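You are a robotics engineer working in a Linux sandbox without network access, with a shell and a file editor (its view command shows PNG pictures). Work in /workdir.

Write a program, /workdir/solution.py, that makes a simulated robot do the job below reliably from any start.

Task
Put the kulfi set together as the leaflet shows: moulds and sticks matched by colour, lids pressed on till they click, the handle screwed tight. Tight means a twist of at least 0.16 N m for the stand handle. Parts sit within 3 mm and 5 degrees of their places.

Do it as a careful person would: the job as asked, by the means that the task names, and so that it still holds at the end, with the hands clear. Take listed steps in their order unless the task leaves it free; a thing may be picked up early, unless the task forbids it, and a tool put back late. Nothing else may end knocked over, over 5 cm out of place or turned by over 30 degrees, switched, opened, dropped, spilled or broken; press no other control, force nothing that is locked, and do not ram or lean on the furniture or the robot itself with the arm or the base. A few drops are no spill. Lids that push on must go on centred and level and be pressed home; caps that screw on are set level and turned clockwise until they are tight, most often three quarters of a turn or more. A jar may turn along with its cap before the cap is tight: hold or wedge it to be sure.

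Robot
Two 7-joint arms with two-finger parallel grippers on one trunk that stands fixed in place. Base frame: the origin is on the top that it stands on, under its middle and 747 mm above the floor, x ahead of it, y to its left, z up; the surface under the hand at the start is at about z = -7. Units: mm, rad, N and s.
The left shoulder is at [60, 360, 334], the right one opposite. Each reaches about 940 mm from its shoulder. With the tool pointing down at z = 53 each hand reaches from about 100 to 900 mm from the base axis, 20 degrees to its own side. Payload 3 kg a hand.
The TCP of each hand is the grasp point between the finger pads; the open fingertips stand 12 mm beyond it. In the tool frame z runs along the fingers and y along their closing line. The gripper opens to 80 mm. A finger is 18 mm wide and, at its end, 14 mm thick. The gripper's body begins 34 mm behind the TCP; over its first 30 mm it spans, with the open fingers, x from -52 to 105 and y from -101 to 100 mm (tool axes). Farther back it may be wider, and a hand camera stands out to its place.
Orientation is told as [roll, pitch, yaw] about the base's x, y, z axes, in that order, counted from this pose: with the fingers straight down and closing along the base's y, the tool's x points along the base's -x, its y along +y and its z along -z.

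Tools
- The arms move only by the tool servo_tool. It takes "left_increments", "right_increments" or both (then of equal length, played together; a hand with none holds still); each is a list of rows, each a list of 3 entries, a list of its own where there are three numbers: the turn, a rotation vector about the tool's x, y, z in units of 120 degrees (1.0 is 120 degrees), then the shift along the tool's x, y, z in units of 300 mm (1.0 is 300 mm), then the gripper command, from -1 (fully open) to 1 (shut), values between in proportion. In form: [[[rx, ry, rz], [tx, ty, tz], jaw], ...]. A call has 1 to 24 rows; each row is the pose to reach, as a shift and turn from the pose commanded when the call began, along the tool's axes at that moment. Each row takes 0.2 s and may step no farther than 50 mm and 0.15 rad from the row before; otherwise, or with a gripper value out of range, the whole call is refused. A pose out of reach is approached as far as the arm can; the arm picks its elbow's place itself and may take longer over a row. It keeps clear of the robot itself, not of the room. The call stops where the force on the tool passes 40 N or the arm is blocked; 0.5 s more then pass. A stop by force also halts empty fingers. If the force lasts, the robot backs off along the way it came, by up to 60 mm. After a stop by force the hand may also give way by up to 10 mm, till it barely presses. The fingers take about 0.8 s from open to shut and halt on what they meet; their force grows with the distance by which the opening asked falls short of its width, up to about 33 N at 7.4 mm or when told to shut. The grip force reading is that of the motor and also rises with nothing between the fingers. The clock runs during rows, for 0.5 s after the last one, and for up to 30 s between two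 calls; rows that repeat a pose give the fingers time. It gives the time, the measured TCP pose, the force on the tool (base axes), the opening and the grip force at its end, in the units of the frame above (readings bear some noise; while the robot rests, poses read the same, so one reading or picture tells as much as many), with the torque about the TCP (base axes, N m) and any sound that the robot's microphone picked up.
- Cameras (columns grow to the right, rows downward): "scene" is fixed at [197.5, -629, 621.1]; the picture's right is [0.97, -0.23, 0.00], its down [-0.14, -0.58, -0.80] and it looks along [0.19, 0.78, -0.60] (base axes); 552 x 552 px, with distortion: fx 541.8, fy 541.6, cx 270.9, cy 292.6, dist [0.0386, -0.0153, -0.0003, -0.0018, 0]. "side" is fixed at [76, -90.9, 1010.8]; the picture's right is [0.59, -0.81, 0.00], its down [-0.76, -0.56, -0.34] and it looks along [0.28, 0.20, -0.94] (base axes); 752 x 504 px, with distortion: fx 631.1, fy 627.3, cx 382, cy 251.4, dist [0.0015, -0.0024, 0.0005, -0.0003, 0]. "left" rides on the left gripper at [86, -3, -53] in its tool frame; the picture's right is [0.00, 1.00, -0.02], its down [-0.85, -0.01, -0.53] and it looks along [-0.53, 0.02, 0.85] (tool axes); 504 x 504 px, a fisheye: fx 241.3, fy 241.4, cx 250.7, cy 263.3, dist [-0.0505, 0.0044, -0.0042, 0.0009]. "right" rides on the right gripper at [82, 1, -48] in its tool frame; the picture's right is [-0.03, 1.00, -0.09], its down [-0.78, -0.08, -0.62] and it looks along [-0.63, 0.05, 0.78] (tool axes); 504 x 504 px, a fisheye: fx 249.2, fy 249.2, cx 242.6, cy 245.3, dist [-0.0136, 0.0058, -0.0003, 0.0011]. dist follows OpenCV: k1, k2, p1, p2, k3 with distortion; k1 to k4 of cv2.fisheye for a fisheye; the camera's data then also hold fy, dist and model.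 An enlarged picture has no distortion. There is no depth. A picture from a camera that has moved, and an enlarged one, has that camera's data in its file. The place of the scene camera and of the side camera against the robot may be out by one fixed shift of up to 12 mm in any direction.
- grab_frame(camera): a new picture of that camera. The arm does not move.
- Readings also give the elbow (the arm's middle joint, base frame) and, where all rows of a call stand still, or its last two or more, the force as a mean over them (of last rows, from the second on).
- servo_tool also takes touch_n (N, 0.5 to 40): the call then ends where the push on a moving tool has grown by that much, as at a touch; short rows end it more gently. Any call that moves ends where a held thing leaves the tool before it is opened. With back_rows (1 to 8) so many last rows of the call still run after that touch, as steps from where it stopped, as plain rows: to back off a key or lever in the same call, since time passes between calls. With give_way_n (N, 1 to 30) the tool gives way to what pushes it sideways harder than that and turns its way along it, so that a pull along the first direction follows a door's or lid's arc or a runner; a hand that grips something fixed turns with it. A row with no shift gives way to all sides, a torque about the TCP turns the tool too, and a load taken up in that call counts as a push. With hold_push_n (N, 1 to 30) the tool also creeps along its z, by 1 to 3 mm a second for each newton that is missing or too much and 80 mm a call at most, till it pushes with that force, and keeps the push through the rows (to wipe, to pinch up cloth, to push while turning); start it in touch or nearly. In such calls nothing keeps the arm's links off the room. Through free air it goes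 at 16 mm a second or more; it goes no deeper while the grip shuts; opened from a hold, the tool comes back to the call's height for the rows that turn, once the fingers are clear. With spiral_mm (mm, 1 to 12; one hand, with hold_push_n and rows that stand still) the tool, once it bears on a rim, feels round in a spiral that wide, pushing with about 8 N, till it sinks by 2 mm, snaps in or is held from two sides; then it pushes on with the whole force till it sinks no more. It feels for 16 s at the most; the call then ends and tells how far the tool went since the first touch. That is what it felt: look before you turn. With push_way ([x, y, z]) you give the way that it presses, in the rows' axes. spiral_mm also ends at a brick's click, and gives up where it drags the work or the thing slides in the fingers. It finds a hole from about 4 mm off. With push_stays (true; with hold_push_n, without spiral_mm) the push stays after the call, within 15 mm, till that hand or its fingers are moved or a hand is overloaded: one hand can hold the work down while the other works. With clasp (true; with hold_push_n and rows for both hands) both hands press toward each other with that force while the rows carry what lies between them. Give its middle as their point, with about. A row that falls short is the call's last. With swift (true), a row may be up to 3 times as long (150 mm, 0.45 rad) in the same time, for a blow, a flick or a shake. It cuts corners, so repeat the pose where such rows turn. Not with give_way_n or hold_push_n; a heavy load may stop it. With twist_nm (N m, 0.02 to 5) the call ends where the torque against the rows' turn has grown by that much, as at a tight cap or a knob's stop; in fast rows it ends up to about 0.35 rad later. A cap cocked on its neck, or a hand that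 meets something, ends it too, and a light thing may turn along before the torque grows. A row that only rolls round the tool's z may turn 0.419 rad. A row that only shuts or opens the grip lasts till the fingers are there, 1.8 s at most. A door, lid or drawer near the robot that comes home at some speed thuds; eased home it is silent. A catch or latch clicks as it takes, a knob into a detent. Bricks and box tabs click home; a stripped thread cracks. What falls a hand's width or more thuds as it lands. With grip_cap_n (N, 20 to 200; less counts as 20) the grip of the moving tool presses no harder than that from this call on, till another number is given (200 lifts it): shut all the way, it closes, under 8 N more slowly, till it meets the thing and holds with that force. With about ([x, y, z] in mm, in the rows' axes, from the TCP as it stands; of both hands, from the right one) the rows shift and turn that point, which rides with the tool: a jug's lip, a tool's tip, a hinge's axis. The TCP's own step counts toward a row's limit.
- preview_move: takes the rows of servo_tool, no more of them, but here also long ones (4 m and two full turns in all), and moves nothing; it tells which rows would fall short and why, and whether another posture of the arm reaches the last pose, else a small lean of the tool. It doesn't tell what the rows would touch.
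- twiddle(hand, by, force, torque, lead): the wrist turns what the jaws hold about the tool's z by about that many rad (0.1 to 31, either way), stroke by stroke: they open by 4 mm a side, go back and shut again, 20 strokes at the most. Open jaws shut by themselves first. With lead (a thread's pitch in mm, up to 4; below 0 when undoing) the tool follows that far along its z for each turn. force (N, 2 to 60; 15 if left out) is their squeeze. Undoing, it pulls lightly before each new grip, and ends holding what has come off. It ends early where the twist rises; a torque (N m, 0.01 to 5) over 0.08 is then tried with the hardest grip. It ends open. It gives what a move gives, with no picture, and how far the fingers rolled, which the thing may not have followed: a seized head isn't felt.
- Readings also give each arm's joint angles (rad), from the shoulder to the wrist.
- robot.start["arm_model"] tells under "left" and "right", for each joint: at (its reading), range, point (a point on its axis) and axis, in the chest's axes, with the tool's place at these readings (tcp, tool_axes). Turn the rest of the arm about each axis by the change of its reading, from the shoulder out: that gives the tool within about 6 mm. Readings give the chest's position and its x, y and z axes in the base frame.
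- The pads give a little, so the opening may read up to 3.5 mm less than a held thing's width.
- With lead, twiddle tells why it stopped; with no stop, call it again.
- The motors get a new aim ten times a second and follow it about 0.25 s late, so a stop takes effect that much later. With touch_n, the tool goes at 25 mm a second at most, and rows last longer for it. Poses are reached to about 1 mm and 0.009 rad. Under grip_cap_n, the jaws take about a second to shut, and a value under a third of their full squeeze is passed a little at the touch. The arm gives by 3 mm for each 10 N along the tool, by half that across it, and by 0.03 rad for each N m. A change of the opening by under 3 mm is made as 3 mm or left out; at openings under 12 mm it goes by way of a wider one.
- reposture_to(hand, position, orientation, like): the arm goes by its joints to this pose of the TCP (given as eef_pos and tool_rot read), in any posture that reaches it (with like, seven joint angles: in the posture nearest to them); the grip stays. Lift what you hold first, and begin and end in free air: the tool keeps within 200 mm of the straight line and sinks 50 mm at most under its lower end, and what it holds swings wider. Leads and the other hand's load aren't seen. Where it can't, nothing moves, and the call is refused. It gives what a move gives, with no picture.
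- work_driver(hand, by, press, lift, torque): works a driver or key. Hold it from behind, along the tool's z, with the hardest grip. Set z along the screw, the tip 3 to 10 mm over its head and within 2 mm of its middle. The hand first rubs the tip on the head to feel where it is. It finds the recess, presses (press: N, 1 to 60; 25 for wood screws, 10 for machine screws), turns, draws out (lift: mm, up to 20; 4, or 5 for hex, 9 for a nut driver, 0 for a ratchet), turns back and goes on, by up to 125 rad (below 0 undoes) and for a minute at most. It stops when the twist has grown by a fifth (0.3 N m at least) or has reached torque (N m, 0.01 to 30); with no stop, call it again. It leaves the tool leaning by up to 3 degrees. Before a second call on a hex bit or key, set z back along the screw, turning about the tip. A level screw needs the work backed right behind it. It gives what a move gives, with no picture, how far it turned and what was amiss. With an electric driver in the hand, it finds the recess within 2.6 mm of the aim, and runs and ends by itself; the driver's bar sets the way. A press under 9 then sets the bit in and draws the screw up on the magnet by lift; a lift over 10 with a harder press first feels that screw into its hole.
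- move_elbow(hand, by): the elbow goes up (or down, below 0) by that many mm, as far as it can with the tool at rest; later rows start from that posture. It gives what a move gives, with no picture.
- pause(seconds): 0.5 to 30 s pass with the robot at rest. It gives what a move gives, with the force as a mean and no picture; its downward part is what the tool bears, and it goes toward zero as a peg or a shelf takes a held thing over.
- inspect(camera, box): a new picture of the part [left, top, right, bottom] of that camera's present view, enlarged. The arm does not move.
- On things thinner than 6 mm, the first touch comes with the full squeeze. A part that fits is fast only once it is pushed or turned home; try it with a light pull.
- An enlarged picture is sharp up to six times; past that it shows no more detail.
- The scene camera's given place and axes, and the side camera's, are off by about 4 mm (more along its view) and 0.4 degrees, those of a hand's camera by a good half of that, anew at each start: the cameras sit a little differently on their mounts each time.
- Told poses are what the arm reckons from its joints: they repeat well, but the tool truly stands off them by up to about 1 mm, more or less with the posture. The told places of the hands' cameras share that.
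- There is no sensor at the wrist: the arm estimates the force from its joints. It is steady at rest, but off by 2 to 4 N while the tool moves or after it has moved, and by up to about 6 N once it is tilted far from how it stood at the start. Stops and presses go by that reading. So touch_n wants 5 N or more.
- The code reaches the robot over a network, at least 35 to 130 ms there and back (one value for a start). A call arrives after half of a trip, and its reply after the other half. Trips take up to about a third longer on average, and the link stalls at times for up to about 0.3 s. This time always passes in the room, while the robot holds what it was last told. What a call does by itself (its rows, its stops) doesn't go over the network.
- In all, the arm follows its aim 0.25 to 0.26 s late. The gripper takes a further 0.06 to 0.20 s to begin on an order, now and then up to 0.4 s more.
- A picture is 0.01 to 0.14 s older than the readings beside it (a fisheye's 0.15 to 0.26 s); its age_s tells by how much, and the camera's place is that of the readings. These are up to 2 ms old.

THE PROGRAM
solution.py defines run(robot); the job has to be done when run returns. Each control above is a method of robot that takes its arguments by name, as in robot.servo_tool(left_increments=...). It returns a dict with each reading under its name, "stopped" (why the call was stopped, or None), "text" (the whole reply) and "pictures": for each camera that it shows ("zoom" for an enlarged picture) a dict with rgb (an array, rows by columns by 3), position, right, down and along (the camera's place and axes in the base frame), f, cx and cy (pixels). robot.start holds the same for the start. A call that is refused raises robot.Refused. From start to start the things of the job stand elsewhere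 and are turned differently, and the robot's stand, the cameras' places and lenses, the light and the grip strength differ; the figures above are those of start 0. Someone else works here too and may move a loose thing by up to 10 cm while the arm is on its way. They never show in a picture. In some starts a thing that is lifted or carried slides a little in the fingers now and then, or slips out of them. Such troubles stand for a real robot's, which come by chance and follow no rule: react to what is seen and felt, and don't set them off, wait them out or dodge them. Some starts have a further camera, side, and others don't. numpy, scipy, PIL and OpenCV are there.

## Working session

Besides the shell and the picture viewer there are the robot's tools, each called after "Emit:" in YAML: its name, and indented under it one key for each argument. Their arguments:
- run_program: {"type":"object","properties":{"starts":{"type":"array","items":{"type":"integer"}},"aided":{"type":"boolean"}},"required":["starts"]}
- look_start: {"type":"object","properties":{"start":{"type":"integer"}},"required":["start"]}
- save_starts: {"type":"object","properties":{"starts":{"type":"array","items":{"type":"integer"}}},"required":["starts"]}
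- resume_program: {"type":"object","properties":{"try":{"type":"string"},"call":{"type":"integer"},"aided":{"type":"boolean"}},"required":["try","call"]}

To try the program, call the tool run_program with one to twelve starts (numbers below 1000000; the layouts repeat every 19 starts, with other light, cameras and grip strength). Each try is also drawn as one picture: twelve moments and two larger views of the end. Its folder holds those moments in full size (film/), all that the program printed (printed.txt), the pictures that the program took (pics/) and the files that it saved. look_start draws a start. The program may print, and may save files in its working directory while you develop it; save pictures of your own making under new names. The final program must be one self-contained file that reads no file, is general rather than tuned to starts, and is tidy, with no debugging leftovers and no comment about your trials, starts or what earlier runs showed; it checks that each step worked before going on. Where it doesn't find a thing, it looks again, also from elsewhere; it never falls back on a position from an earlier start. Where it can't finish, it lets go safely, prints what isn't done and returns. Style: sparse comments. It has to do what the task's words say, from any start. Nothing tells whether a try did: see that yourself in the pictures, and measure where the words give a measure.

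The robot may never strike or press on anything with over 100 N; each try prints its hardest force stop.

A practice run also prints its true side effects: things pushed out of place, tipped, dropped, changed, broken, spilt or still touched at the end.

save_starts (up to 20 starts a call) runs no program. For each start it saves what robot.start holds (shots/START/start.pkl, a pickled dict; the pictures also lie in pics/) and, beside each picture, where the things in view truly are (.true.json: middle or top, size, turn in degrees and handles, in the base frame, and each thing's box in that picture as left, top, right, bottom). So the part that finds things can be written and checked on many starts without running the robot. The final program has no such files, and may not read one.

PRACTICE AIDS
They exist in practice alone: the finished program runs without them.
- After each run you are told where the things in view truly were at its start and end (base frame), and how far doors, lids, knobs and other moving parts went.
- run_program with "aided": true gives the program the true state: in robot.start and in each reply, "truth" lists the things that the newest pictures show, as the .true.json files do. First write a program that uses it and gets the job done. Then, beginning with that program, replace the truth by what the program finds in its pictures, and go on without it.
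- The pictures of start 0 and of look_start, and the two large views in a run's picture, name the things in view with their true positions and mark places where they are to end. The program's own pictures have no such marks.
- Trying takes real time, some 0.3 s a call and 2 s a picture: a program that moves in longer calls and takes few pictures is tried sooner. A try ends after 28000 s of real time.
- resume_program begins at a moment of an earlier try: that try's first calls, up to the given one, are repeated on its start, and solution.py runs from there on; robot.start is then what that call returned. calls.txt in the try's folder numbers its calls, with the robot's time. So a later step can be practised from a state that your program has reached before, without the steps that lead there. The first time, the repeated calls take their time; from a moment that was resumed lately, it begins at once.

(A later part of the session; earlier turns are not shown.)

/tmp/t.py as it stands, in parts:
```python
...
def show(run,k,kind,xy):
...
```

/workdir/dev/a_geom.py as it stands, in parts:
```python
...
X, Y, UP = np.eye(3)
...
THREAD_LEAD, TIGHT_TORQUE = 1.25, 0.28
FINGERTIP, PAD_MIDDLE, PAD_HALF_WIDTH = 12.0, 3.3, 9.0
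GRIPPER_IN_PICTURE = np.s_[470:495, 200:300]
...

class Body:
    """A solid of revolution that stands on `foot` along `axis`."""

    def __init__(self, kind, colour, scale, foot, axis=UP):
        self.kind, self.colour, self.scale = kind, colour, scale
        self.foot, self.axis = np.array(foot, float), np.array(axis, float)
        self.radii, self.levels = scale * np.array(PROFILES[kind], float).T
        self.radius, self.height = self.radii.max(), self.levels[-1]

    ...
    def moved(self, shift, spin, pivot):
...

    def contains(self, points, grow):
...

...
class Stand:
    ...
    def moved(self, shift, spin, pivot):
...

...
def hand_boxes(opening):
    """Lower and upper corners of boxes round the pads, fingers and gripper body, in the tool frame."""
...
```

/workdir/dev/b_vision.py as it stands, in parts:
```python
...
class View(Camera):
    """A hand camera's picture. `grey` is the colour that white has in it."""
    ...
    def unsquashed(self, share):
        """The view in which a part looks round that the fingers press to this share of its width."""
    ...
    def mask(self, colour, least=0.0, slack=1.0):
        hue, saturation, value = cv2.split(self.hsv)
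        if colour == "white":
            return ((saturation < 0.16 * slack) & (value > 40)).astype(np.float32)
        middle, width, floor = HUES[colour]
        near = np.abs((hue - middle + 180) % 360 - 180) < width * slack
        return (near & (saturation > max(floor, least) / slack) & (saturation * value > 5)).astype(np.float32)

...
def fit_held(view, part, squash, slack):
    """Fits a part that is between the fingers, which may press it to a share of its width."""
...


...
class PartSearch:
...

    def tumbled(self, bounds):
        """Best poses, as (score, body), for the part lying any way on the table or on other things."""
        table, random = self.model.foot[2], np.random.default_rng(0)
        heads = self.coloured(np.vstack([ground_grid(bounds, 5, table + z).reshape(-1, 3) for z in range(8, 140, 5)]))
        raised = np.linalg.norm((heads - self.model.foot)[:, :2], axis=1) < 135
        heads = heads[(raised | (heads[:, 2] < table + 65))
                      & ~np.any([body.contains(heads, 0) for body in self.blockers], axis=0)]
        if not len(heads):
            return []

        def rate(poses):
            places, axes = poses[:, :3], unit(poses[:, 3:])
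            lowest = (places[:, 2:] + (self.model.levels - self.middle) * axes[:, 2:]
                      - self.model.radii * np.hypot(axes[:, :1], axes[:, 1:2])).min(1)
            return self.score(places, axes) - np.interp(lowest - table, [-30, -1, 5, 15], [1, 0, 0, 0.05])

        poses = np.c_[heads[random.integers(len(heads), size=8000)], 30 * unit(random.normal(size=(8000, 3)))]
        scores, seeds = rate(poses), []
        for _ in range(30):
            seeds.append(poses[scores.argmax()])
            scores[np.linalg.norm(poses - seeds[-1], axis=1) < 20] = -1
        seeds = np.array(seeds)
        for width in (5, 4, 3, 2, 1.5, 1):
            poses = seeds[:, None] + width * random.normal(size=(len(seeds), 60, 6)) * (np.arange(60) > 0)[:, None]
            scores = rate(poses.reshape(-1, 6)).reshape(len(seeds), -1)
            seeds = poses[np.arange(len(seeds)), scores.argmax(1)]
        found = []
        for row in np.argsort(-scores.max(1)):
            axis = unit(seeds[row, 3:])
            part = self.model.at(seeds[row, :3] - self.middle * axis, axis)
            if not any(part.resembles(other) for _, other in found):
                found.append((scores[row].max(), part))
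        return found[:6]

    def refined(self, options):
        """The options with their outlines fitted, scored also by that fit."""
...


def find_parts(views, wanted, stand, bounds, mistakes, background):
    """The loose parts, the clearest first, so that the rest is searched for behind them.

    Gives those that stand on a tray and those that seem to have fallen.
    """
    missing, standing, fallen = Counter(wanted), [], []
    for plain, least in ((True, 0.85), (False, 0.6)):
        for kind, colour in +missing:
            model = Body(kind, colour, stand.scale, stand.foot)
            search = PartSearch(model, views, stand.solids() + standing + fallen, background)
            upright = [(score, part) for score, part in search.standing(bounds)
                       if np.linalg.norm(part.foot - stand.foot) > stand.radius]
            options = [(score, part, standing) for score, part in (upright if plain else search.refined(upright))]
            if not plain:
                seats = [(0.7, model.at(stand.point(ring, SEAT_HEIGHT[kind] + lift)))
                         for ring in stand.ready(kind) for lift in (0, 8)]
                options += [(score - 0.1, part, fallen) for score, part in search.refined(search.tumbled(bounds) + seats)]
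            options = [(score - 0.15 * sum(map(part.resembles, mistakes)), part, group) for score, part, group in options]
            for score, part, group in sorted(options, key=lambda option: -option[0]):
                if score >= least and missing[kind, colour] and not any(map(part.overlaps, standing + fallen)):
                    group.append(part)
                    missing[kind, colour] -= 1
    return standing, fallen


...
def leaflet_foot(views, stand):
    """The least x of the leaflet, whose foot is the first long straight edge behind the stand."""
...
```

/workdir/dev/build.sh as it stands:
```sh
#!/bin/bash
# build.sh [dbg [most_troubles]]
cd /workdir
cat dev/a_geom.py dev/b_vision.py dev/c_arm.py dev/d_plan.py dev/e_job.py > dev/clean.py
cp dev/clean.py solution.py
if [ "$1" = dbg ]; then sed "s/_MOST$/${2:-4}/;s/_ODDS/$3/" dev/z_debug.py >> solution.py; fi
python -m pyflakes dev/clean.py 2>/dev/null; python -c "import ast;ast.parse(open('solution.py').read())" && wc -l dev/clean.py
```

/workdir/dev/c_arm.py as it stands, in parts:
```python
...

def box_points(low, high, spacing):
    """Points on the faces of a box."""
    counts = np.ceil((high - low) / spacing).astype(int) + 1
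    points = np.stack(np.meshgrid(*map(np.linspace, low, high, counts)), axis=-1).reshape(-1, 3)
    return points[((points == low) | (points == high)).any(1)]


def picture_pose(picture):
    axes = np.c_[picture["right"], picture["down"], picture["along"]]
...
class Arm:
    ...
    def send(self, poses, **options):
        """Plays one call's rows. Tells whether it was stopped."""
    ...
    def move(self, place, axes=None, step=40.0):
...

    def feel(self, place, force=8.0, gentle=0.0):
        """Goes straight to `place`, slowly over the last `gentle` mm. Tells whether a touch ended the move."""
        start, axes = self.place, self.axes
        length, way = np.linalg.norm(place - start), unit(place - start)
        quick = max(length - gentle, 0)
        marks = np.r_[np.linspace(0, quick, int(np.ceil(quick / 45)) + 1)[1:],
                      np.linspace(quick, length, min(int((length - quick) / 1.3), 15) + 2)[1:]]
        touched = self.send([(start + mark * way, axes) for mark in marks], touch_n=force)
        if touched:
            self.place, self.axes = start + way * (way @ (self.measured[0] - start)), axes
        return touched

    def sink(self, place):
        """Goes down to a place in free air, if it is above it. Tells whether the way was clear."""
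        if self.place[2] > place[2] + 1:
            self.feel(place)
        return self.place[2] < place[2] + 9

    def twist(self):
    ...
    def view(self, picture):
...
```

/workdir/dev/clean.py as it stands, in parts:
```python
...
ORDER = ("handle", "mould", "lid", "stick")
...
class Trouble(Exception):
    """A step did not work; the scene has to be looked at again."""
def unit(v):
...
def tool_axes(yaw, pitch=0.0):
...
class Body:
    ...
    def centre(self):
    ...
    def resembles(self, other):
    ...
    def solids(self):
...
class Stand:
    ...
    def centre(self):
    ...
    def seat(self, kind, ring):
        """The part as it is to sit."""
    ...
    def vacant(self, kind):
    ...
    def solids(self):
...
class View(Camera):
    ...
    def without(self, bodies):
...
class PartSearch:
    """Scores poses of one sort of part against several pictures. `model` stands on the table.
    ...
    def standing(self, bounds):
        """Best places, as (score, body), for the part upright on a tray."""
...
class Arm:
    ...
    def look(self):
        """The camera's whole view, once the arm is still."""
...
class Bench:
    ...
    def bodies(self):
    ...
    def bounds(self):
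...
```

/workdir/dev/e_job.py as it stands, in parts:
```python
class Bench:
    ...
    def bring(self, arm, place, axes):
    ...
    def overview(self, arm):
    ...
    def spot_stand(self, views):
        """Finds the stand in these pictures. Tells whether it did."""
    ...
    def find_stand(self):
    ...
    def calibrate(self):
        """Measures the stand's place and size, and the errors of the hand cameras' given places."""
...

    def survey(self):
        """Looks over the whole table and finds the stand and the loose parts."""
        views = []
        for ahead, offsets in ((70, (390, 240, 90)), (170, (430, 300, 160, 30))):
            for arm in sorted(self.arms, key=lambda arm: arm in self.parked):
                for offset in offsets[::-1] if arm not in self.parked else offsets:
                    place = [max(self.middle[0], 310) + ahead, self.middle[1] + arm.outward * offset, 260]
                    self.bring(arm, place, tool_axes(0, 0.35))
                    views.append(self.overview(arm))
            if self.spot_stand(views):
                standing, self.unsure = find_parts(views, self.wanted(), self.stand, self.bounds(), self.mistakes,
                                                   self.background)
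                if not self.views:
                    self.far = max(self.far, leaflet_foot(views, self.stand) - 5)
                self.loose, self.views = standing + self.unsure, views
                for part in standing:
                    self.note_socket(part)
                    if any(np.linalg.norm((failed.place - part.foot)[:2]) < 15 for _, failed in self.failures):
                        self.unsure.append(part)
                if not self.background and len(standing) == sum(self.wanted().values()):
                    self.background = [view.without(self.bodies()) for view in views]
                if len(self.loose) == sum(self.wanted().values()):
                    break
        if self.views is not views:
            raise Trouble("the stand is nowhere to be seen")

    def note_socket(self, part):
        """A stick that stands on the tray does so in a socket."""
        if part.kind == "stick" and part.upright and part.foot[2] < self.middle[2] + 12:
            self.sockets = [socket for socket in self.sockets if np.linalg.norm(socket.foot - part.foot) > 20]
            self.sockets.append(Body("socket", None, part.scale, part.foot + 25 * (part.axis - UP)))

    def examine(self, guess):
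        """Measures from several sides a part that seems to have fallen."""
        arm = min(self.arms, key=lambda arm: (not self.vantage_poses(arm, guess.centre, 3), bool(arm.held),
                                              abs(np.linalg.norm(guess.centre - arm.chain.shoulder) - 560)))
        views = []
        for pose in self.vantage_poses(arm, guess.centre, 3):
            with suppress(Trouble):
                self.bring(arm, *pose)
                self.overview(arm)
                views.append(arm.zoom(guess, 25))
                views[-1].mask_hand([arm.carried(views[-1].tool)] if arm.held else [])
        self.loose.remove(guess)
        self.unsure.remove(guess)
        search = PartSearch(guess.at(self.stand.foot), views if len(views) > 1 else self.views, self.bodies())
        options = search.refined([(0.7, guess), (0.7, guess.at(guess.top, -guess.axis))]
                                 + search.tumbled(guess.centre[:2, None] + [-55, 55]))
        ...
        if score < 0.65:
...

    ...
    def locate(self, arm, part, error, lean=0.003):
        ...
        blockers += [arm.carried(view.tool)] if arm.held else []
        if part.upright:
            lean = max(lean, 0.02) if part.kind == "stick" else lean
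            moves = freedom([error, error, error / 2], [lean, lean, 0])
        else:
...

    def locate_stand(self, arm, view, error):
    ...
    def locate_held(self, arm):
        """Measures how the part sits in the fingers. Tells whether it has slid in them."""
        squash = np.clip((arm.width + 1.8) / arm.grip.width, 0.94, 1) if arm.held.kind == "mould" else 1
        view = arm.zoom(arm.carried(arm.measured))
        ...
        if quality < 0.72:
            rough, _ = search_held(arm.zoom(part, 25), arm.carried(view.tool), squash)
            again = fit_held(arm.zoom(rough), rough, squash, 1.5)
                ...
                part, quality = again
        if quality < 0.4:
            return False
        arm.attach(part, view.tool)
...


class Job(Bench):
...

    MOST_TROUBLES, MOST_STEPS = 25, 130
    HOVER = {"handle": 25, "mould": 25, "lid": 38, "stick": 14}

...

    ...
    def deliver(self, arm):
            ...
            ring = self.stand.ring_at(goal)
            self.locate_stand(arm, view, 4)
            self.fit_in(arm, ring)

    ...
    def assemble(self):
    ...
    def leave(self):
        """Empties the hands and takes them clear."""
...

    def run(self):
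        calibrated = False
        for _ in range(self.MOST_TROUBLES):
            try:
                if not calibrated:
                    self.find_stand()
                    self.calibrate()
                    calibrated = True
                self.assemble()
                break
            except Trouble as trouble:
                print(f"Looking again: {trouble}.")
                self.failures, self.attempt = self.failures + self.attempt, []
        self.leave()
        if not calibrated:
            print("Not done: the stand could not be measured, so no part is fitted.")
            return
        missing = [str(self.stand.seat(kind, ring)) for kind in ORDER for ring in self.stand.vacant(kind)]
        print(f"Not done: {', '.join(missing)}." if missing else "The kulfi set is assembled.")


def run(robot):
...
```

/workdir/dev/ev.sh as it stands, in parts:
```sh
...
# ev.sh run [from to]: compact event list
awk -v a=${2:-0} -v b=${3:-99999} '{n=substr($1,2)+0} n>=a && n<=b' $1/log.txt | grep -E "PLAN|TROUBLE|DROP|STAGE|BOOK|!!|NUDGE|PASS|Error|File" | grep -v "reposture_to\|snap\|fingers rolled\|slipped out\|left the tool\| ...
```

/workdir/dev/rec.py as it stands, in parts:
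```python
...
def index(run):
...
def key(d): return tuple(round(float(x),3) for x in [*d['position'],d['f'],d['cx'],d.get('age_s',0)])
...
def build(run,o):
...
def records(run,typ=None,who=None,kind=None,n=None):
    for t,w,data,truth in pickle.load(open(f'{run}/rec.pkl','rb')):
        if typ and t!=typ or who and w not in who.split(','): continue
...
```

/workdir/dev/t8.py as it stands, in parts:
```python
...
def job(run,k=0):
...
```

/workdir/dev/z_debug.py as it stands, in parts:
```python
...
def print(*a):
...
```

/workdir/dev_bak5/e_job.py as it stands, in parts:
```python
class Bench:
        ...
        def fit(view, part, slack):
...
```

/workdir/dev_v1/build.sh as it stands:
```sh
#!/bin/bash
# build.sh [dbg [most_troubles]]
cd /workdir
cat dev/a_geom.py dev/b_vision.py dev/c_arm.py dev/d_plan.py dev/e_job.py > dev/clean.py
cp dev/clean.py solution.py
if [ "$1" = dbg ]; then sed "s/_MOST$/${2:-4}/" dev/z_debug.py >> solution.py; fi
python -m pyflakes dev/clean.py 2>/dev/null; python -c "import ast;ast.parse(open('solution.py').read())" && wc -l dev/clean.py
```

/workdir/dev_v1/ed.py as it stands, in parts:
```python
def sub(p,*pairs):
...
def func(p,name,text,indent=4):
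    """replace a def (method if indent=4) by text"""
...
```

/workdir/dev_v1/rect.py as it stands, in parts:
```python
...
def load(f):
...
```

```bash
cd /workdir && cat > dev/lg.sh <<'EOF'
#!/bin/bash
# lg.sh 019_112 from to
awk -v a=$2 -v b=$3 '{n=substr($1,2)+0} n>=a && n<=b' runs/${1/_/_start}/log.txt | sed -E 's/^\[([0-9]+) [0-9]+s\] */\1 /; s/ +/ /g' | cut -c1-${W:-170}
EOF
chmod +x dev/lg.sh; dev/lg.sh 019_112 215 236; echo; dev/lg.sh 019_112 530 546;  dev/lg.sh 019_112 585 612; echo; W=420 dev/lg.sh 019_114 310 329 | grep -v fit; W=420 dev/lg.sh 019_117 895 908 | grep -v fit; echo; dev/lg.sh 019_118 595 770
```

```text
222 fit locate_held green mould q0.94 d[-1.4 -0.2 -0.4] tilt1.5/1.4 err[-0.7 -0.3 -1.1] tt1
222 fit locate_stand stand q0.99 d[1.1 1.2 0. ] yaw-0.2 err[0.9 0.5] tt0
222 SEAT green mould 2 q [0.93, -0.54, 0.1, 2.86, -0.21, 0.74, -1.84]
226 fit locate_held green mould q0.83 d[ 0.1 -0. 0.1] tilt0.1/0.4 err[-0.5 -0. -1. ] tt0
227 fit locate_stand stand q0.99 d[-0.7 -0. 0. ] yaw-0.0 err[0.1 0.5] tt0
229 !! servo_tool stopped in row 14 (right hand): the force on the tool passed its limit at 40 N (the readings are from after the stop) []
229 feel 6 touch left over [ 0.2 -0.1 6.3] F [-0.1 -0.8 -0.7]
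233 fit locate_stand stand q0.98 d[0.3 0.2 0. ] yaw-0.0 err[0.4 0.6] tt0
234 fit locate green mould q0.97 d[-0.3 -0.2 -0.2] tilt0.2/0.2 err[-0.5 -0.1 -0.9] tt0
234 BOOK green mould home [-0.4 -0.2 -0.2] tilt0.2 err[-0.5 -0.1 -0.9] tt0
234 PLAN pink mould [ 348.3 -394.6 -3. ] az1.00 right lean12 w42.2 cost0.6/0.4 cpu2

531 fit locate_stand stand q0.76 d[0.3 0.7 0. ] yaw-0.0 err[-0.2 0.1] tt0
532 fit locate white lid q0.93 d[-0.8 0.3 -0.3] tilt0.1/0.1 err[ 0. 0.1 -0.6] tt0
532 BOOK white lid home [-0.8 0.3 -0.3] tilt0.1 err[ 0. 0.1 -0.6] tt0
532 PLAN white lid [333.8 260. -3. ] az1.00 left lean12 w47.7 cost5.3/0.4 cpu3
539 fit locate white lid q0.86 d[ 1.9 1.9 -0.7] tilt0.0/0.0
543 fit locate white lid q0.87 d[-0.1 -0.1 -0.3] tilt0.0/0.0
545 feel 6 touch left over [ 0.5 -0.2 10.5] F [-0.9 -1.9 3.6]
545 TROUBLE the hand met something beside the white lid
595 !! reposture_to [[0.26, -0.387, 0.009, 2.508, 0.003, 1.025, 0.264], [-0.332, -0.358, -0.251, 2.527, -0.108, 0.967, -0.508], [459.8, 249.8, 320.2], [408.1, -594.7, 299
608 refined white lid 3 0.92(1.00)[336. 262. 5.]t0 0.91(0.97)[336. 262. 5.]t1 0.77(1.00)[336. 262. 3.]t166
608 BOOK white lid loose [ 14.1 323.2 -77. ] tilt0.2 
608 PLAN white lid [278.1 231.7 -3. ] az1.00 left lean24 w47.7 cost5.6/0.6 cpu4

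322 feel 8 free left over [-0.2 -0.1 0.4] F [-2.3 1.3 -0.5]
323 width 38.9 q [0.69, 1.07, 0.66, 1.35, -0.85, 0.78, -2.6]
327 !! servo_tool ['right hand out of reach, approached as far as the arm can: row 9 (row 9: the arm would meet the other arm; short by 5.0 mm and 0.07 rad)', [-0.723, -0.344, -0.01, 2.527, 0.002, 0.96, -0.737], [0.855, 0.438, 0.475, 1.696, -0.276, 1.269, -0.25], [372.5, 641.4, 299.3], [259.9, 223.5, 251.5]]
328 TROUBLE the right arm did not get there (out of reach)
897 BOOK white lid home [ 0.2 0.9 -0.1] tilt0.0 
897 PLAN white lid [ 238.8 -216.2 -3.9] az1.00 left lean0 w14.1 cost7.6/0.7 cpu2
905 !! servo_tool ['left hand out of reach, approached as far as the arm can: row 9 (row 9: the arm would meet the other arm; short by 3.0 mm and 0.0 rad)', [0.791, 0.316, 0.503, 1.976, -0.195, 0.897, -0.042], [-0.581, -0.368, 0.309, 2.531, 0.131, 0.965, -0.37], [242.5, -215.0, 228.0], [464.9, -469.4, 300.0]]

595 fit locate_held white lid q0.71 d[ 0.1 0. -0.3] tilt0.1/0.5
597 fit locate_held white lid q0.72 d[-0. 0. 0.] tilt0.2/0.5
597 fit locate_stand stand q0.84 d[0.4 0.1 0. ] yaw-0.2 err[1.3 0.1] tt0
597 SEAT white lid 2 q [0.9, 0.35, 0.3, 1.98, -0.14, 0.83, -0.95]
601 fit locate_held white lid q0.69 d[ 0. -0. 0.] tilt0.1/0.5
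603 fit locate_held white lid q0.72 d[-0. 0. 0.] tilt0.1/0.5
604 fit locate green mould q0.94 d[-0.5 -0.1 -0.6] tilt0.0/0.0 err[ 0. -0.2 -1. ] tt0
606 feel 6 touch left over [0. 1.1 8.1] F [-2.3 1.3 -0.5]
607 !! servo_tool ['heard: snap']
607 feel 24 touch left over [ 0.1 1.1 17.6] F [-2.1 1.8 0.5]
611 fit locate_stand stand q0.80 d[-0.3 0.1 0. ] yaw-0.0 err[ 0.9 -0.8] tt0
612 fit locate white lid q0.94 d[-0.1 -0.2 -0.4] tilt0.0/0.0
612 BOOK white lid home [-0.1 -0.2 -0.4] tilt0.0 
612 PLAN white lid [335. 9.3 -4.7] az1.00 right lean0 w14.6 cost2.0/1.3 cpu0
619 fit locate white lid q0.90 d[ 1.5 1.6 -0.5] tilt0.0/0.0
623 fit locate white lid q0.88 d[-0.6 -0.1 -0.2] tilt0.0/0.1
625 feel 6 touch left over [-0.2 0.6 2.9] F [-2. 3. -1.5]
627 width 13.3 q [0.88, 0.44, 0.04, 2.48, -0.07, 0.22, 0.46]
635 fit locate_held white lid q0.58 d[-0.3 0. 0.1] tilt0.2/0.2
637 fit locate_held white lid q0.77 d[-1.3 -0.2 7.9] tilt0.2/47.2
643 fit locate_held white lid q0.22 d[ 0.2 -0.1 -0.3] tilt0.1/0.7
645 fit locate_held white lid q0.31 d[ 0.1 0.4 -0.1] tilt0.2/59.0
645 fit locate_stand stand q0.73 d[ 1.2 -0. 0. ] yaw0.2 err[ 2.1 -0.8] tt0
645 SEAT white lid 3 q [1.16, 0.33, 0.15, 2.1, -1.0, 1.13, -0.79]
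649 fit locate_held white lid q0.16 d[-3. 1.3 2.1] tilt0.3/0.3
651 fit locate_held white lid q0.35 d[-0.1 -0. -0.2] tilt0.0/2.0
652 fit locate pink mould q0.12 d[-0.7 0.3 0.1] tilt0.0/0.0 err[ 1. -0.6 -0.3] tt0
652 TROUBLE the pink mould is not where it was
687 refined green stick 6 0.70(0.84)[435. -96. 52.]t0 0.64(0.69)[ 444. -181. 51.]t1
687 refined green stick 6 0.52(0.62)[ 439. -181. 93.]t166 0.52(0.66)[ 457. -191. 48.]t147 0.48(0.58)[ 439. -184. 88.]t160
687 SURVEY 6 views 6 of 6 cpu11 stand [344.5 179.4 -8.7] | ps423,33 ps429,-53 ys438,-138 ys427,-10 gs435,-96 gs444,-181
697 fit locate_held white lid q0.20 d[ 0.7 -0.2 -0.3] tilt0.0/0.2
699 fit locate_held white lid q0.30 d[ 1.2 -0.5 -1. ] tilt0.5/61.5
699 fit locate_stand stand q0.74 d[ 1.5 -0.2 0. ] yaw-0.4 err[ 2.1 -0.7] tt0
699 SEAT white lid 3 q [1.16, 0.33, 0.16, 2.1, -1.0, 1.13, -0.8]
703 fit locate_held white lid q0.29 d[-2.9 1.3 2.1] tilt0.2/0.3
705 fit locate_held white lid q0.34 d[-0. -0. -0.1] tilt0.1/32.5
706 fit locate pink mould q0.31 d[-0.5 0.2 0.1] tilt0.0/0.0 err[ 1.1 -0.7 -0.3] tt0
706 TROUBLE the pink mould is not where it was
740 refined green stick 6 0.69(0.82)[436. -95. 51.]t0 0.62(0.68)[ 445. -182. 51.]t1
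740 refined green stick 6 0.48(0.59)[ 441. -182. 84.]t163 0.47(0.59)[ 457. -146. 45.]t141 0.46(0.63)[ 450. -176. 50.]t156
740 SURVEY 6 views 6 of 6 cpu10 stand [344.5 179.2 -8.7] | ps422,32 ps431,-53 ys438,-138 ys427,-11 gs436,-95 gs445,-182
750 fit locate_held white lid q0.17 d[ 0.3 -0.1 -0.2] tilt0.2/0.3
752 fit locate_held white lid q0.42 d[ 0. -0. 0.1] tilt0.1/4.7
758 fit locate_held white lid q0.30 d[ 0.1 -0. -0. ] tilt0.1/0.4
760 fit locate_held white lid q0.42 d[ 0. -0.2 -1. ] tilt0.6/9.9
766 fit locate_held white lid q0.50 d[-0.1 0.1 0.2] tilt0.2/1.1
768 fit locate_held white lid q0.99 d[-0.1 -0.1 0.1] tilt0.1/42.6
```

```bash
cd /workdir && export OMP_NUM_THREADS=1 && python dev/sv.py 019_117:n708 019_117:n712 019_118:n635 019_118:n637 019_122:n843 019_115:n1034 019_116:n403 019_120:n166
```

```text
(no output)
```

View /workdir/my/a.png

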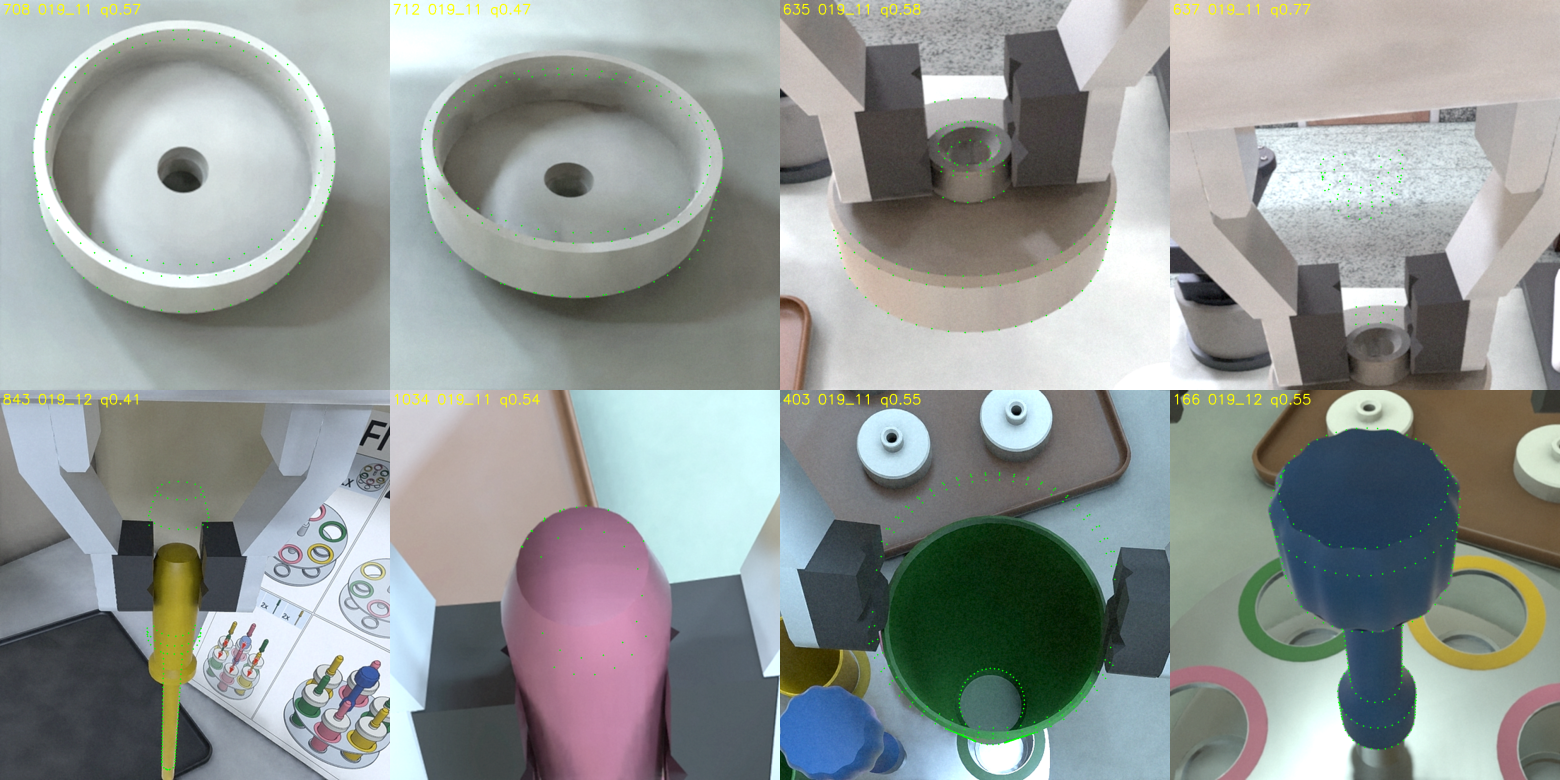

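```bash
cd /workdir && export OMP_NUM_THREADS=1 && cat dev/t12.py && cat > /tmp/e1.py <<'EOF'
import sys; sys.path.insert(0,'dev')
from ed import *
sub('b_vision.py',
 ("saturation < 0.16 * slack)","saturation < 0.16 + (slack - 1) / 2)"))
func('b_vision.py','search_held','''def between_pads(view, part, squash):
    """Whether the part lies against both pads without reaching into them."""
    place, axes = view.tool
    return all(part.contains(place + box_points(low - grow, high + grow, 2) @ axes.T, 0).any() == (grow > 0)
               for low, high in hand_boxes((view.opening + PAD_GIVE) / squash)[:2] for grow in (2, -2.5))


def search_held(view, part, squash):
    """Finds a held part that may have slid out along its axis and swung round between the fingers."""
    place, axes = view.tool
    guesses = [part.moved(-slide * part.axis, 0 * UP, place).moved(0, angle * axes[:, 1], place)
               for angle in np.arange(-0.8, 0.9, 0.16) for slide in np.arange(0, part.height / 3, 8)]
    for count, slack in ((6, 3.5), (3, 3.5), (1, 1.5)):
        fits = sorted((fit_held(view, guess, squash, slack) for guess in guesses), key=lambda fit: -fit[1])
        guesses = [found for found, _ in fits if between_pads(view, found, squash)][:count] or [part]
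    return guesses[0]
''',0)
sub('c_arm.py',('''def box_points(low, high, spacing):
    """Points on the faces of a box."""
    counts = np.ceil((high - low) / spacing).astype(int) + 1
    points = np.stack(np.meshgrid(*map(np.linspace, low, high, counts)), axis=-1).reshape(-1, 3)
    return points[((points == low) | (points == high)).any(1)]


''',''))
sub('a_geom.py',('''class Body:''','''def box_points(low, high, spacing):
    """Points on the faces of a box."""
    counts = np.ceil((high - low) / spacing).astype(int) + 1
    points = np.stack(np.meshgrid(*map(np.linspace, low, high, counts)), axis=-1).reshape(-1, 3)
    return points[((points == low) | (points == high)).any(1)]


class Body:'''),("FINGERTIP, PAD_MIDDLE, PAD_HALF_WIDTH = 12.0, 3.3, 9.0","FINGERTIP, PAD_MIDDLE, PAD_HALF_WIDTH, PAD_GIVE = 12.0, 3.3, 9.0, 1.8"))
sub('e_job.py',("(arm.width + 1.8)","(arm.width + PAD_GIVE)"),("rough, _ = search_held","rough = search_held"),
 ("        if part.upright:\n            lean = max(lean, 0.02) if part.kind == \"stick\" else lean\n",
  "        if abs(part.axis[2]) > 0.98:\n            lean = lean if part.upright and part.kind != \"stick\" else max(lean, 0.02)\n"))
EOF
python /tmp/e1.py && dev/build.sh dbg 12 && cat > dev/t12.py <<'EOF'
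# t12.py run:n  (n = first held fit; the wide zoom n+1 is searched)
from rec import *
import time
for a in sys.argv[1:]:
    run,n=a.split(':'); run='runs/'+run.replace('_','_start'); n=int(n)
    w,(v,thing,moves,bl,pivot,out,q),truth=list(records(run,'fit',n=[n]))[0]
    sq=np.linalg.det(v.axes); place,axes=v.tool
    fs=sorted(index(run).values()); f=fs[fs.index(index(run)[key(pickle.loads(pickle.dumps([r for r in pickle.load(open(f'{run}/rec.pkl','rb')) if r[0]=='fit' and r[2][0][1]==n][0][2][0][2])))])+1]
    pic=json.load(open(f[:-3]+'json')); pic['rgb']=cv2.imread(f)[...,::-1].copy()
    u=v.unsquashed(1/sq); raw=[r for r in pickle.load(open(f'{run}/rec.pkl','rb')) if r[0]=='fit' and r[2][0][1]==n][0][2][0]
    W=View(pic,u.position,u.axes,v.tool,u.opening,raw[-1]); t0=time.time()
    p0,q0=fit_held(u,thing,sq,1); p=search_held(W,thing,sq); p,q1=fit_held(W,p,sq,1.5)
    T=[t for t in truth or [] if t['name'].endswith(p.kind)]; e=min((p.centre-t['centre'] for t in T),key=np.linalg.norm)
    print(a,p,'q%.2f->%.2f wide %.2f'%(q,q0,q1),between_pads(u,p0,sq),between_pads(W,p,sq),'moved',(p.centre-thing.centre)@axes,'%.0fdeg'%np.degrees(np.arccos(min(1,p.axis@thing.axis))),'err',e if np.linalg.norm(e)<30 else '','%.0fs'%(time.time()-t0))
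EOF
python dev/t12.py 019_118:635 019_118:595 019_115:1075 019_122:843 019_116:403 019_115:1034 019_120:361 019_112:151
cat > /tmp/q.py <<'EOF'
import sys; sys.path.insert(0,'dev')
from rec import *
from types import SimpleNamespace as NS
c=Counter()
for run in sorted(glob.glob('runs/01[789]_*')):
    for t,w,d,truth in pickle.load(open(f'{run}/rec.pkl','rb')):
        if t=='fit' and w=='locate_held' and d[6]>.6:
            V=d[0]; sq=np.linalg.det(V[4]); p=build(run,d[5]); ok=between_pads(NS(tool=V[5],opening=V[6]*sq),p,sq); c[p.kind,ok]+=1
            if not ok: print(run,V[1],p,'%.2f'%d[6],V[6]*sq,(p.foot-V[5][0])@V[5][1],p.axis@V[5][1])
print(c)
EOF
python /tmp/q.py | tail -30
```

```text
from rec import *
import time
ims=[]
for a in sys.argv[1:]:
    run,n=a.split(':'); run='runs/'+run.replace('_','_start')
    for w,(v,thing,moves,bl,pivot,out,q),truth in list(records(run,'fit',n=[int(n)]))[:1]:
        t0=time.time(); p,q2=search_held(v,thing,1.0)
        T=[t for t in truth if t['name'].endswith(p.kind)]; t=min(T,key=lambda t:np.linalg.norm(np.array(t['centre'])-p.centre))
        print(a,f'{q:.2f}->{q2:.2f}',p.centre-t['centre'],f'tilt{np.degrees(p.tilt):.0f}/{t["tilt"]} {time.time()-t0:.1f}s')
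        ims.append(overlay(v,[p],bl,f'{a[:6]} q{q2:.2f}'))
cv2.imwrite('my/a.png',sheet(ims,min(4,len(ims)),390,390))
1809 dev/clean.py
019_118:635 white lid q0.58->0.86 wide 0.85 True True moved [-0.42 -0.12  0.05] 0deg err  1s
019_118:595 white lid q0.71->0.83 wide 0.75 True True moved [ 0.05 -0.06  0.24] 0deg err  1s
019_115:1075 green stick q0.26->0.26 wide 0.87 True True moved [ 6.36 -0.34 28.34] 7deg err [-1.75  4.72 -6.44] 4s
019_122:843 yellow stick q0.41->0.41 wide 0.94 True True moved [-0.24 -0.3  15.57] 0deg err [ 0.31  0.24 -0.87] 4s
019_116:403 green mould q0.55->0.55 wide 0.93 True True moved [-9.7   1.58 13.22] 2deg err [-0.48 -0.05  1.63] 5s
019_115:1034 pink stick q0.54->0.54 wide 0.61 True True moved [ 1.19  0.11 -0.48] 0deg err  3s
019_120:361 yellow mould q0.69->0.72 wide 0.72 True True moved [-1.74 -0.04 -1.49] 3deg err [ 1.54  0.19 -0.04] 3s
019_112:151 blue handle q0.59->0.59 wide 0.69 True True moved [-0.45  0.18  0.75] 0deg err [-0.28  0.28 -0.57] 4s
runs/018_start109 516 white lid 0.72 18.899999999999995 [-1.15  0.08 -2.63] [-0.23  0.02 -0.97]
runs/019_start118 637 white lid 0.77 13.300000000000006 [-25.54   0.77  -8.61] [ 0.74  0.   -0.68]
Counter({('mould', True): 353, ('lid', True): 265, ('stick', True): 176, ('handle', True): 85, ('lid', False): 2})
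```

```bash
cd /workdir && export OMP_NUM_THREADS=1 && grep -n "no flat place" runs/01[789]*/log.txt | cut -c1-110 | head -5; n=$(grep "no flat place" runs/018_start105/log.txt | head -1 | sed -E 's/^\[([0-9]+).*/\1/'); dev/lg.sh 018_105 $((n-32)) $n | tail -14; ls runs/018_start102/film | tail -4; python - <<'EOF'
import cv2,glob,numpy as np
ims=[cv2.imread(sorted(glob.glob(f'runs/018_start{s}/film/*'))[-1]) for s in (102,109,110)]
print([i.shape for i in ims]); cv2.imwrite('my/a.png',np.hstack([cv2.resize(i,(560,int(560*i.shape[0]/i.shape[1]))) for i in ims]))
EOF
```

```text
runs/018_start105/log.txt:98:[482 950s] TROUBLE the green mould found no flat place
452 refined green mould 3 0.93(1.00)[472. 353. 13.]t84 0.78(0.70)[472. 353. 13.]t84 0.73(0.82)[473. 353. 15.]t82
452 BOOK green mould loose [95.2 79.1 5.3] tilt84.1 err[ 0.8 -0.1 -1. ] tt85
452 PLAN green mould [426.2 351.5 8.3] az0.10 left lean-84 w40.6 cost12.2/0.2 cpu24
460 fit locate green mould q0.85 d[-0.1 -0.1 0.1] tilt0.3/84.4 err[ 0.7 -0.1 -1. ] tt85
464 fit locate green mould q0.78 d[-0.4 0. 0.1] tilt0.4/84.8 err[ 0.3 -0.1 -0.8] tt85
466 feel 8 free left over [-0.3 0.1 -0.1] F [-0.5 0.7 0.1]
467 width 38.4 q [-0.33, 0.41, 0.23, 2.6, -0.55, 0.18, 0.45]
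474 fit locate_held green mould q0.71 d[0.2 0.4 0.8] tilt0.3/84.9 err[ 0.1 -0.1 -0.1] tt85
476 fit locate_held green mould q0.72 d[-0.1 0.9 0.4] tilt1.3/84.9 err[ 0. -0.1 -0.2] tt85
476 STAGE green mould [394. 471.4 12.7] q [-0.41, -0.17, 0.25, 2.92, 0.09, 0.39, -1.83]
480 fit locate_held green mould q0.72 d[-0. 0.2 0.1] tilt0.3/85.2 err[0.6 0.5 0.2] tt85
482 feel 6 touch left over [-0.3 -0.2 16.4] F [ 0.2 2.1 -0.3]
482 TROUBLE the green mould found no flat place
08_1269s.png
09_1484s.png
10_1838s.png
11_2256s.png
[(400, 640, 3), (400, 640, 3), (400, 640, 3)]
```

View /workdir/my/a.png

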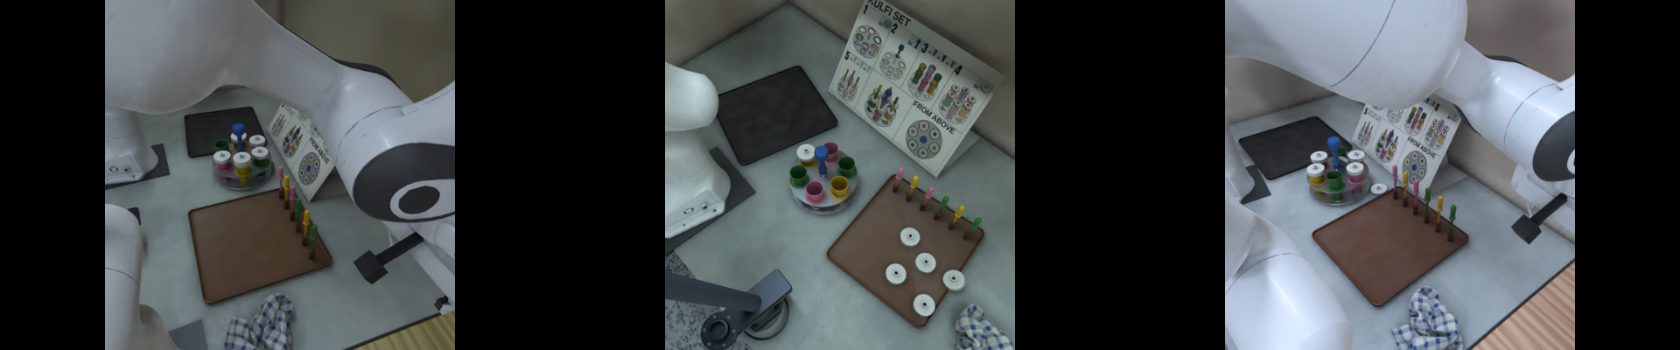

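```bash
cd /workdir && export OMP_NUM_THREADS=1 && cat > /tmp/e1.py <<'EOF'
import sys; sys.path.insert(0,'dev')
from ed import *
func('c_arm.py','feel','''    def feel(self, place, force=8.0, gentle=0.0):
        """Goes straight to `place`, slowly over the last `gentle` mm. Tells whether a touch ended the move.

        The force is only an estimate, so an earlier touch has to be felt twice.
        """
        for _ in range(2):
            start, axes = self.place, self.axes
            length, way = np.linalg.norm(place - start), unit(place - start)
            quick = max(length - gentle, 0)
            marks = np.r_[np.linspace(0, quick, int(np.ceil(quick / 45)) + 1)[1:],
                          np.linspace(quick, length, min(int((length - quick) / 1.3), 15) + 2)[1:]]
            if not self.send([(start + mark * way, axes) for mark in marks], touch_n=force):
                return False
            self.place, self.axes = start + way * (way @ (self.measured[0] - start)), axes
            if np.linalg.norm(place - self.place) < gentle + 1:
                break
        return True
''')
sub('b_vision.py',
 ("    def tumbled(self, bounds):","    def tumbled(self, bounds, hints=()):"),
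 ("""        scores, seeds = rate(poses), []
""","""        scores = rate(poses)
        seeds = [np.r_[part.foot + self.middle * part.axis, 30 * part.axis] for _, part in hints]
"""),
 ("""                options += [(score - 0.1, part, fallen) for score, part in search.refined(search.tumbled(bounds) + seats)]
""","""                options += [(score - 0.1, part, fallen)
                            for score, part in search.refined(search.tumbled(bounds, upright) + seats)]
"""),
 ("return found[:6]","return found[:8]"))
sub('e_job.py',
 ("        if quality < 0.4:\n","        if quality < 0.4 or not between_pads(view, part, squash):\n"),
 ("""            self.locate_stand(arm, view, 4)
            self.fit_in""","""            with suppress(Trouble):
                self.locate_stand(arm, view, 4)
            self.fit_in"""),
 ("MOST_TROUBLES, MOST_STEPS = 25, 130","MOST_TROUBLES, MOST_REPEATS, MOST_STEPS = 30, 5, 130"))
func('e_job.py','run','''    def run(self):
        calibrated, troubles = False, []
        while len(troubles) < self.MOST_TROUBLES and max(Counter(troubles).values(), default=0) < self.MOST_REPEATS:
            try:
                if not calibrated:
                    self.find_stand()
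                    self.calibrate()
                    calibrated = True
                self.assemble()
                break
            except (Trouble, np.linalg.LinAlgError) as trouble:
                print(f"Looking again: {trouble}.")
                troubles.append((str(trouble), len(self.secured)))
                self.failures, self.attempt = self.failures + self.attempt, []
        self.leave()
        if not calibrated:
            print("Not done: the stand could not be measured, so no part is fitted.")
            return
        missing = [str(self.stand.seat(kind, ring)) for kind in ORDER for ring in self.stand.vacant(kind)]
        print(f"Not done: {', '.join(missing)}." if missing else "The kulfi set is assembled.")
''')
EOF
python /tmp/e1.py && dev/build.sh dbg 12 && (python dev/t14.py 018_109:-1 019_117:2 > /tmp/o1 & python dev/t14.py 018_109:4 019_117:3 019_113:1 >/tmp/o2; wait); cat /tmp/o1 /tmp/o2
```

```text
1819 dev/clean.py
018_109:-1 want 13 standing 11 ['wl[ 361. -222.    2.]'] fallen ['wl[302. 223.  85.]t1'] 57s
019_117:2 want 11 standing 11 ['wl[176.  52.  -6.]'] fallen [] 27s
018_109:4 want 12 standing 10 [] fallen ['wl[301. 223.  78.]t176'] 55s
019_117:3 want 9 standing 9 ['wl[177.  54.  -6.]'] fallen [] 27s
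019_113:1 want 8 standing 8 ['wl[ 411. -213.    3.]'] fallen [] 19s
```

```bash
cd /workdir && export OMP_NUM_THREADS=1 && cat > /tmp/q.py <<'EOF'
import sys; sys.path.insert(0,'dev')
from t8 import *
run='runs/018_start109'; J0=job(run,0); J=job(run,4)
m=Body('lid','white',J.stand.scale,J.stand.foot)
S=PartSearch(m,J.views,J.stand.solids()+[p for p in J.loose if p.kind!='lid' or abs(p.foot[1]+160)<80],[v.without(J0.bodies()) for v in J0.views])
o=S.standing(J.bounds()); print(' '.join(f'{s:.2f}@{p.foot[0]:.0f},{p.foot[1]:.0f}' for s,p in o))
for B,h in ((J.bounds(),o),(((300,400),(-380,-280)),[])):
  t=S.tumbled(B,h); f=S.refined(t)
  for (s,p),(u,q) in list(zip(t,f))[:5]: print(f'{s:.2f}/{2*u-s:.2f}',q.centre,'%.0f'%np.degrees(q.tilt),'%.2f'%S.earlier.score(p.centre[None],p.axis[None])[0])
  print()
EOF
python /tmp/q.py;  python dev/sv.py 018_109:4:350,-331 018_109:0:350,-331
```

```text
0.72@301,60 0.71@266,296 0.71@343,68 0.71@457,-236 0.67@223,204 0.66@503,-232 0.63@345,608 0.64@591,225 0.62@171,210 0.62@351,-331 0.66@278,-242 0.60@226,50
0.94/0.64 [302. 223.  82.] 165 0.00
0.94/0.78 [301. 223.  78.] 176 0.00
0.92/0.49 [303. 222.  88.] 105 0.00
0.92/0.51 [303. 227.  90.] 45 0.00
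0.92/0.49 [299. 218.  79.] 104 0.00

0.75/0.59 [ 348. -320.   68.] 91 0.30
0.71/0.55 [ 351. -300.   71.] 79 0.10
0.70/0.58 [ 353. -287.   68.] 75 0.30
0.69/0.56 [ 350. -326.   14.] 137 0.35
0.69/0.55 [ 336. -293.   62.] 109 0.32
```

View /workdir/my/a.png

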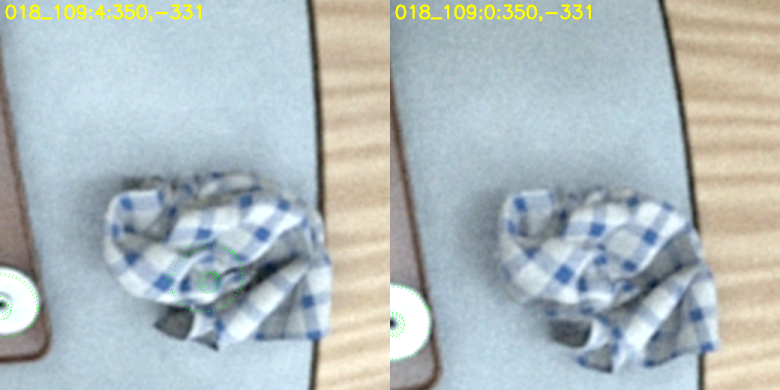

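```bash
cd /workdir && export OMP_NUM_THREADS=1 && cat > /tmp/e1.py <<'EOF'
import sys; sys.path.insert(0,'dev')
from ed import *
sub('b_vision.py',
 ("""            if not any(part.resembles(other) for _, other in found):
""","""            rivals = [other for _, other in found if np.linalg.norm(part.centre - other.centre) < 25]
            if len(rivals) < 4 and not any(map(part.resembles, rivals)):
"""))
func('e_job.py','survey','''    def survey(self):
        """Looks over the whole table and finds the stand and the loose parts."""
        views, known = [], self.loose
        for ahead, offsets in ((70, (390, 240, 90)), (170, (430, 300, 160, 30))):
            for arm in sorted(self.arms, key=lambda arm: arm in self.parked):
                for offset in offsets[::-1] if arm not in self.parked else offsets:
                    place = [max(self.middle[0], 310) + ahead, self.middle[1] + arm.outward * offset, 260]
                    self.bring(arm, place, tool_axes(0, 0.35))
                    views.append(self.overview(arm))
            if self.spot_stand(views) and self.spot_parts(views, known):
                break
        if self.views is not views:
            raise Trouble("the stand is nowhere to be seen")

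    def spot_parts(self, views, known):
        """Tells whether all parts show. Those that have moved or could not be taken need a closer look."""
        wanted = self.wanted()
        sure = [part for part in known if part not in self.unsure]
        standing, self.unsure = find_parts(views, wanted, self.stand, self.bounds(), self.mistakes, self.background)
        self.loose = standing + self.unsure
        for part in standing:
            missed = any(np.linalg.norm((failed.place - part.foot)[:2]) < 15 for _, failed in self.failures)
            if missed or (self.background and not any(map(part.resembles, sure))):
                self.unsure.append(part)
            else:
                self.note_socket(part)
        if not self.views:
            self.far = max(self.far, leaflet_foot(views, self.stand) - 5)
        self.views = views
        if not self.background and len(standing) == sum(wanted.values()):
            self.background = [view.without(self.bodies()) for view in views]
        return len(self.loose) == sum(wanted.values())
''')
sub('e_job.py',("""        views, known = [], self.loose
""","""        views, sure = [], [part for part in self.loose if part not in self.unsure]
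"""),("self.spot_parts(views, known)","self.spot_parts(views, sure)"),("def spot_parts(self, views, known)","def spot_parts(self, views, sure)"),
("        sure = [part for part in known if part not in self.unsure]\n",""))
EOF
python /tmp/e1.py && dev/build.sh dbg 16 "handle=.15,mould=.03,lid=.12,stick=.08"
```

```text
1826 dev/clean.py
```

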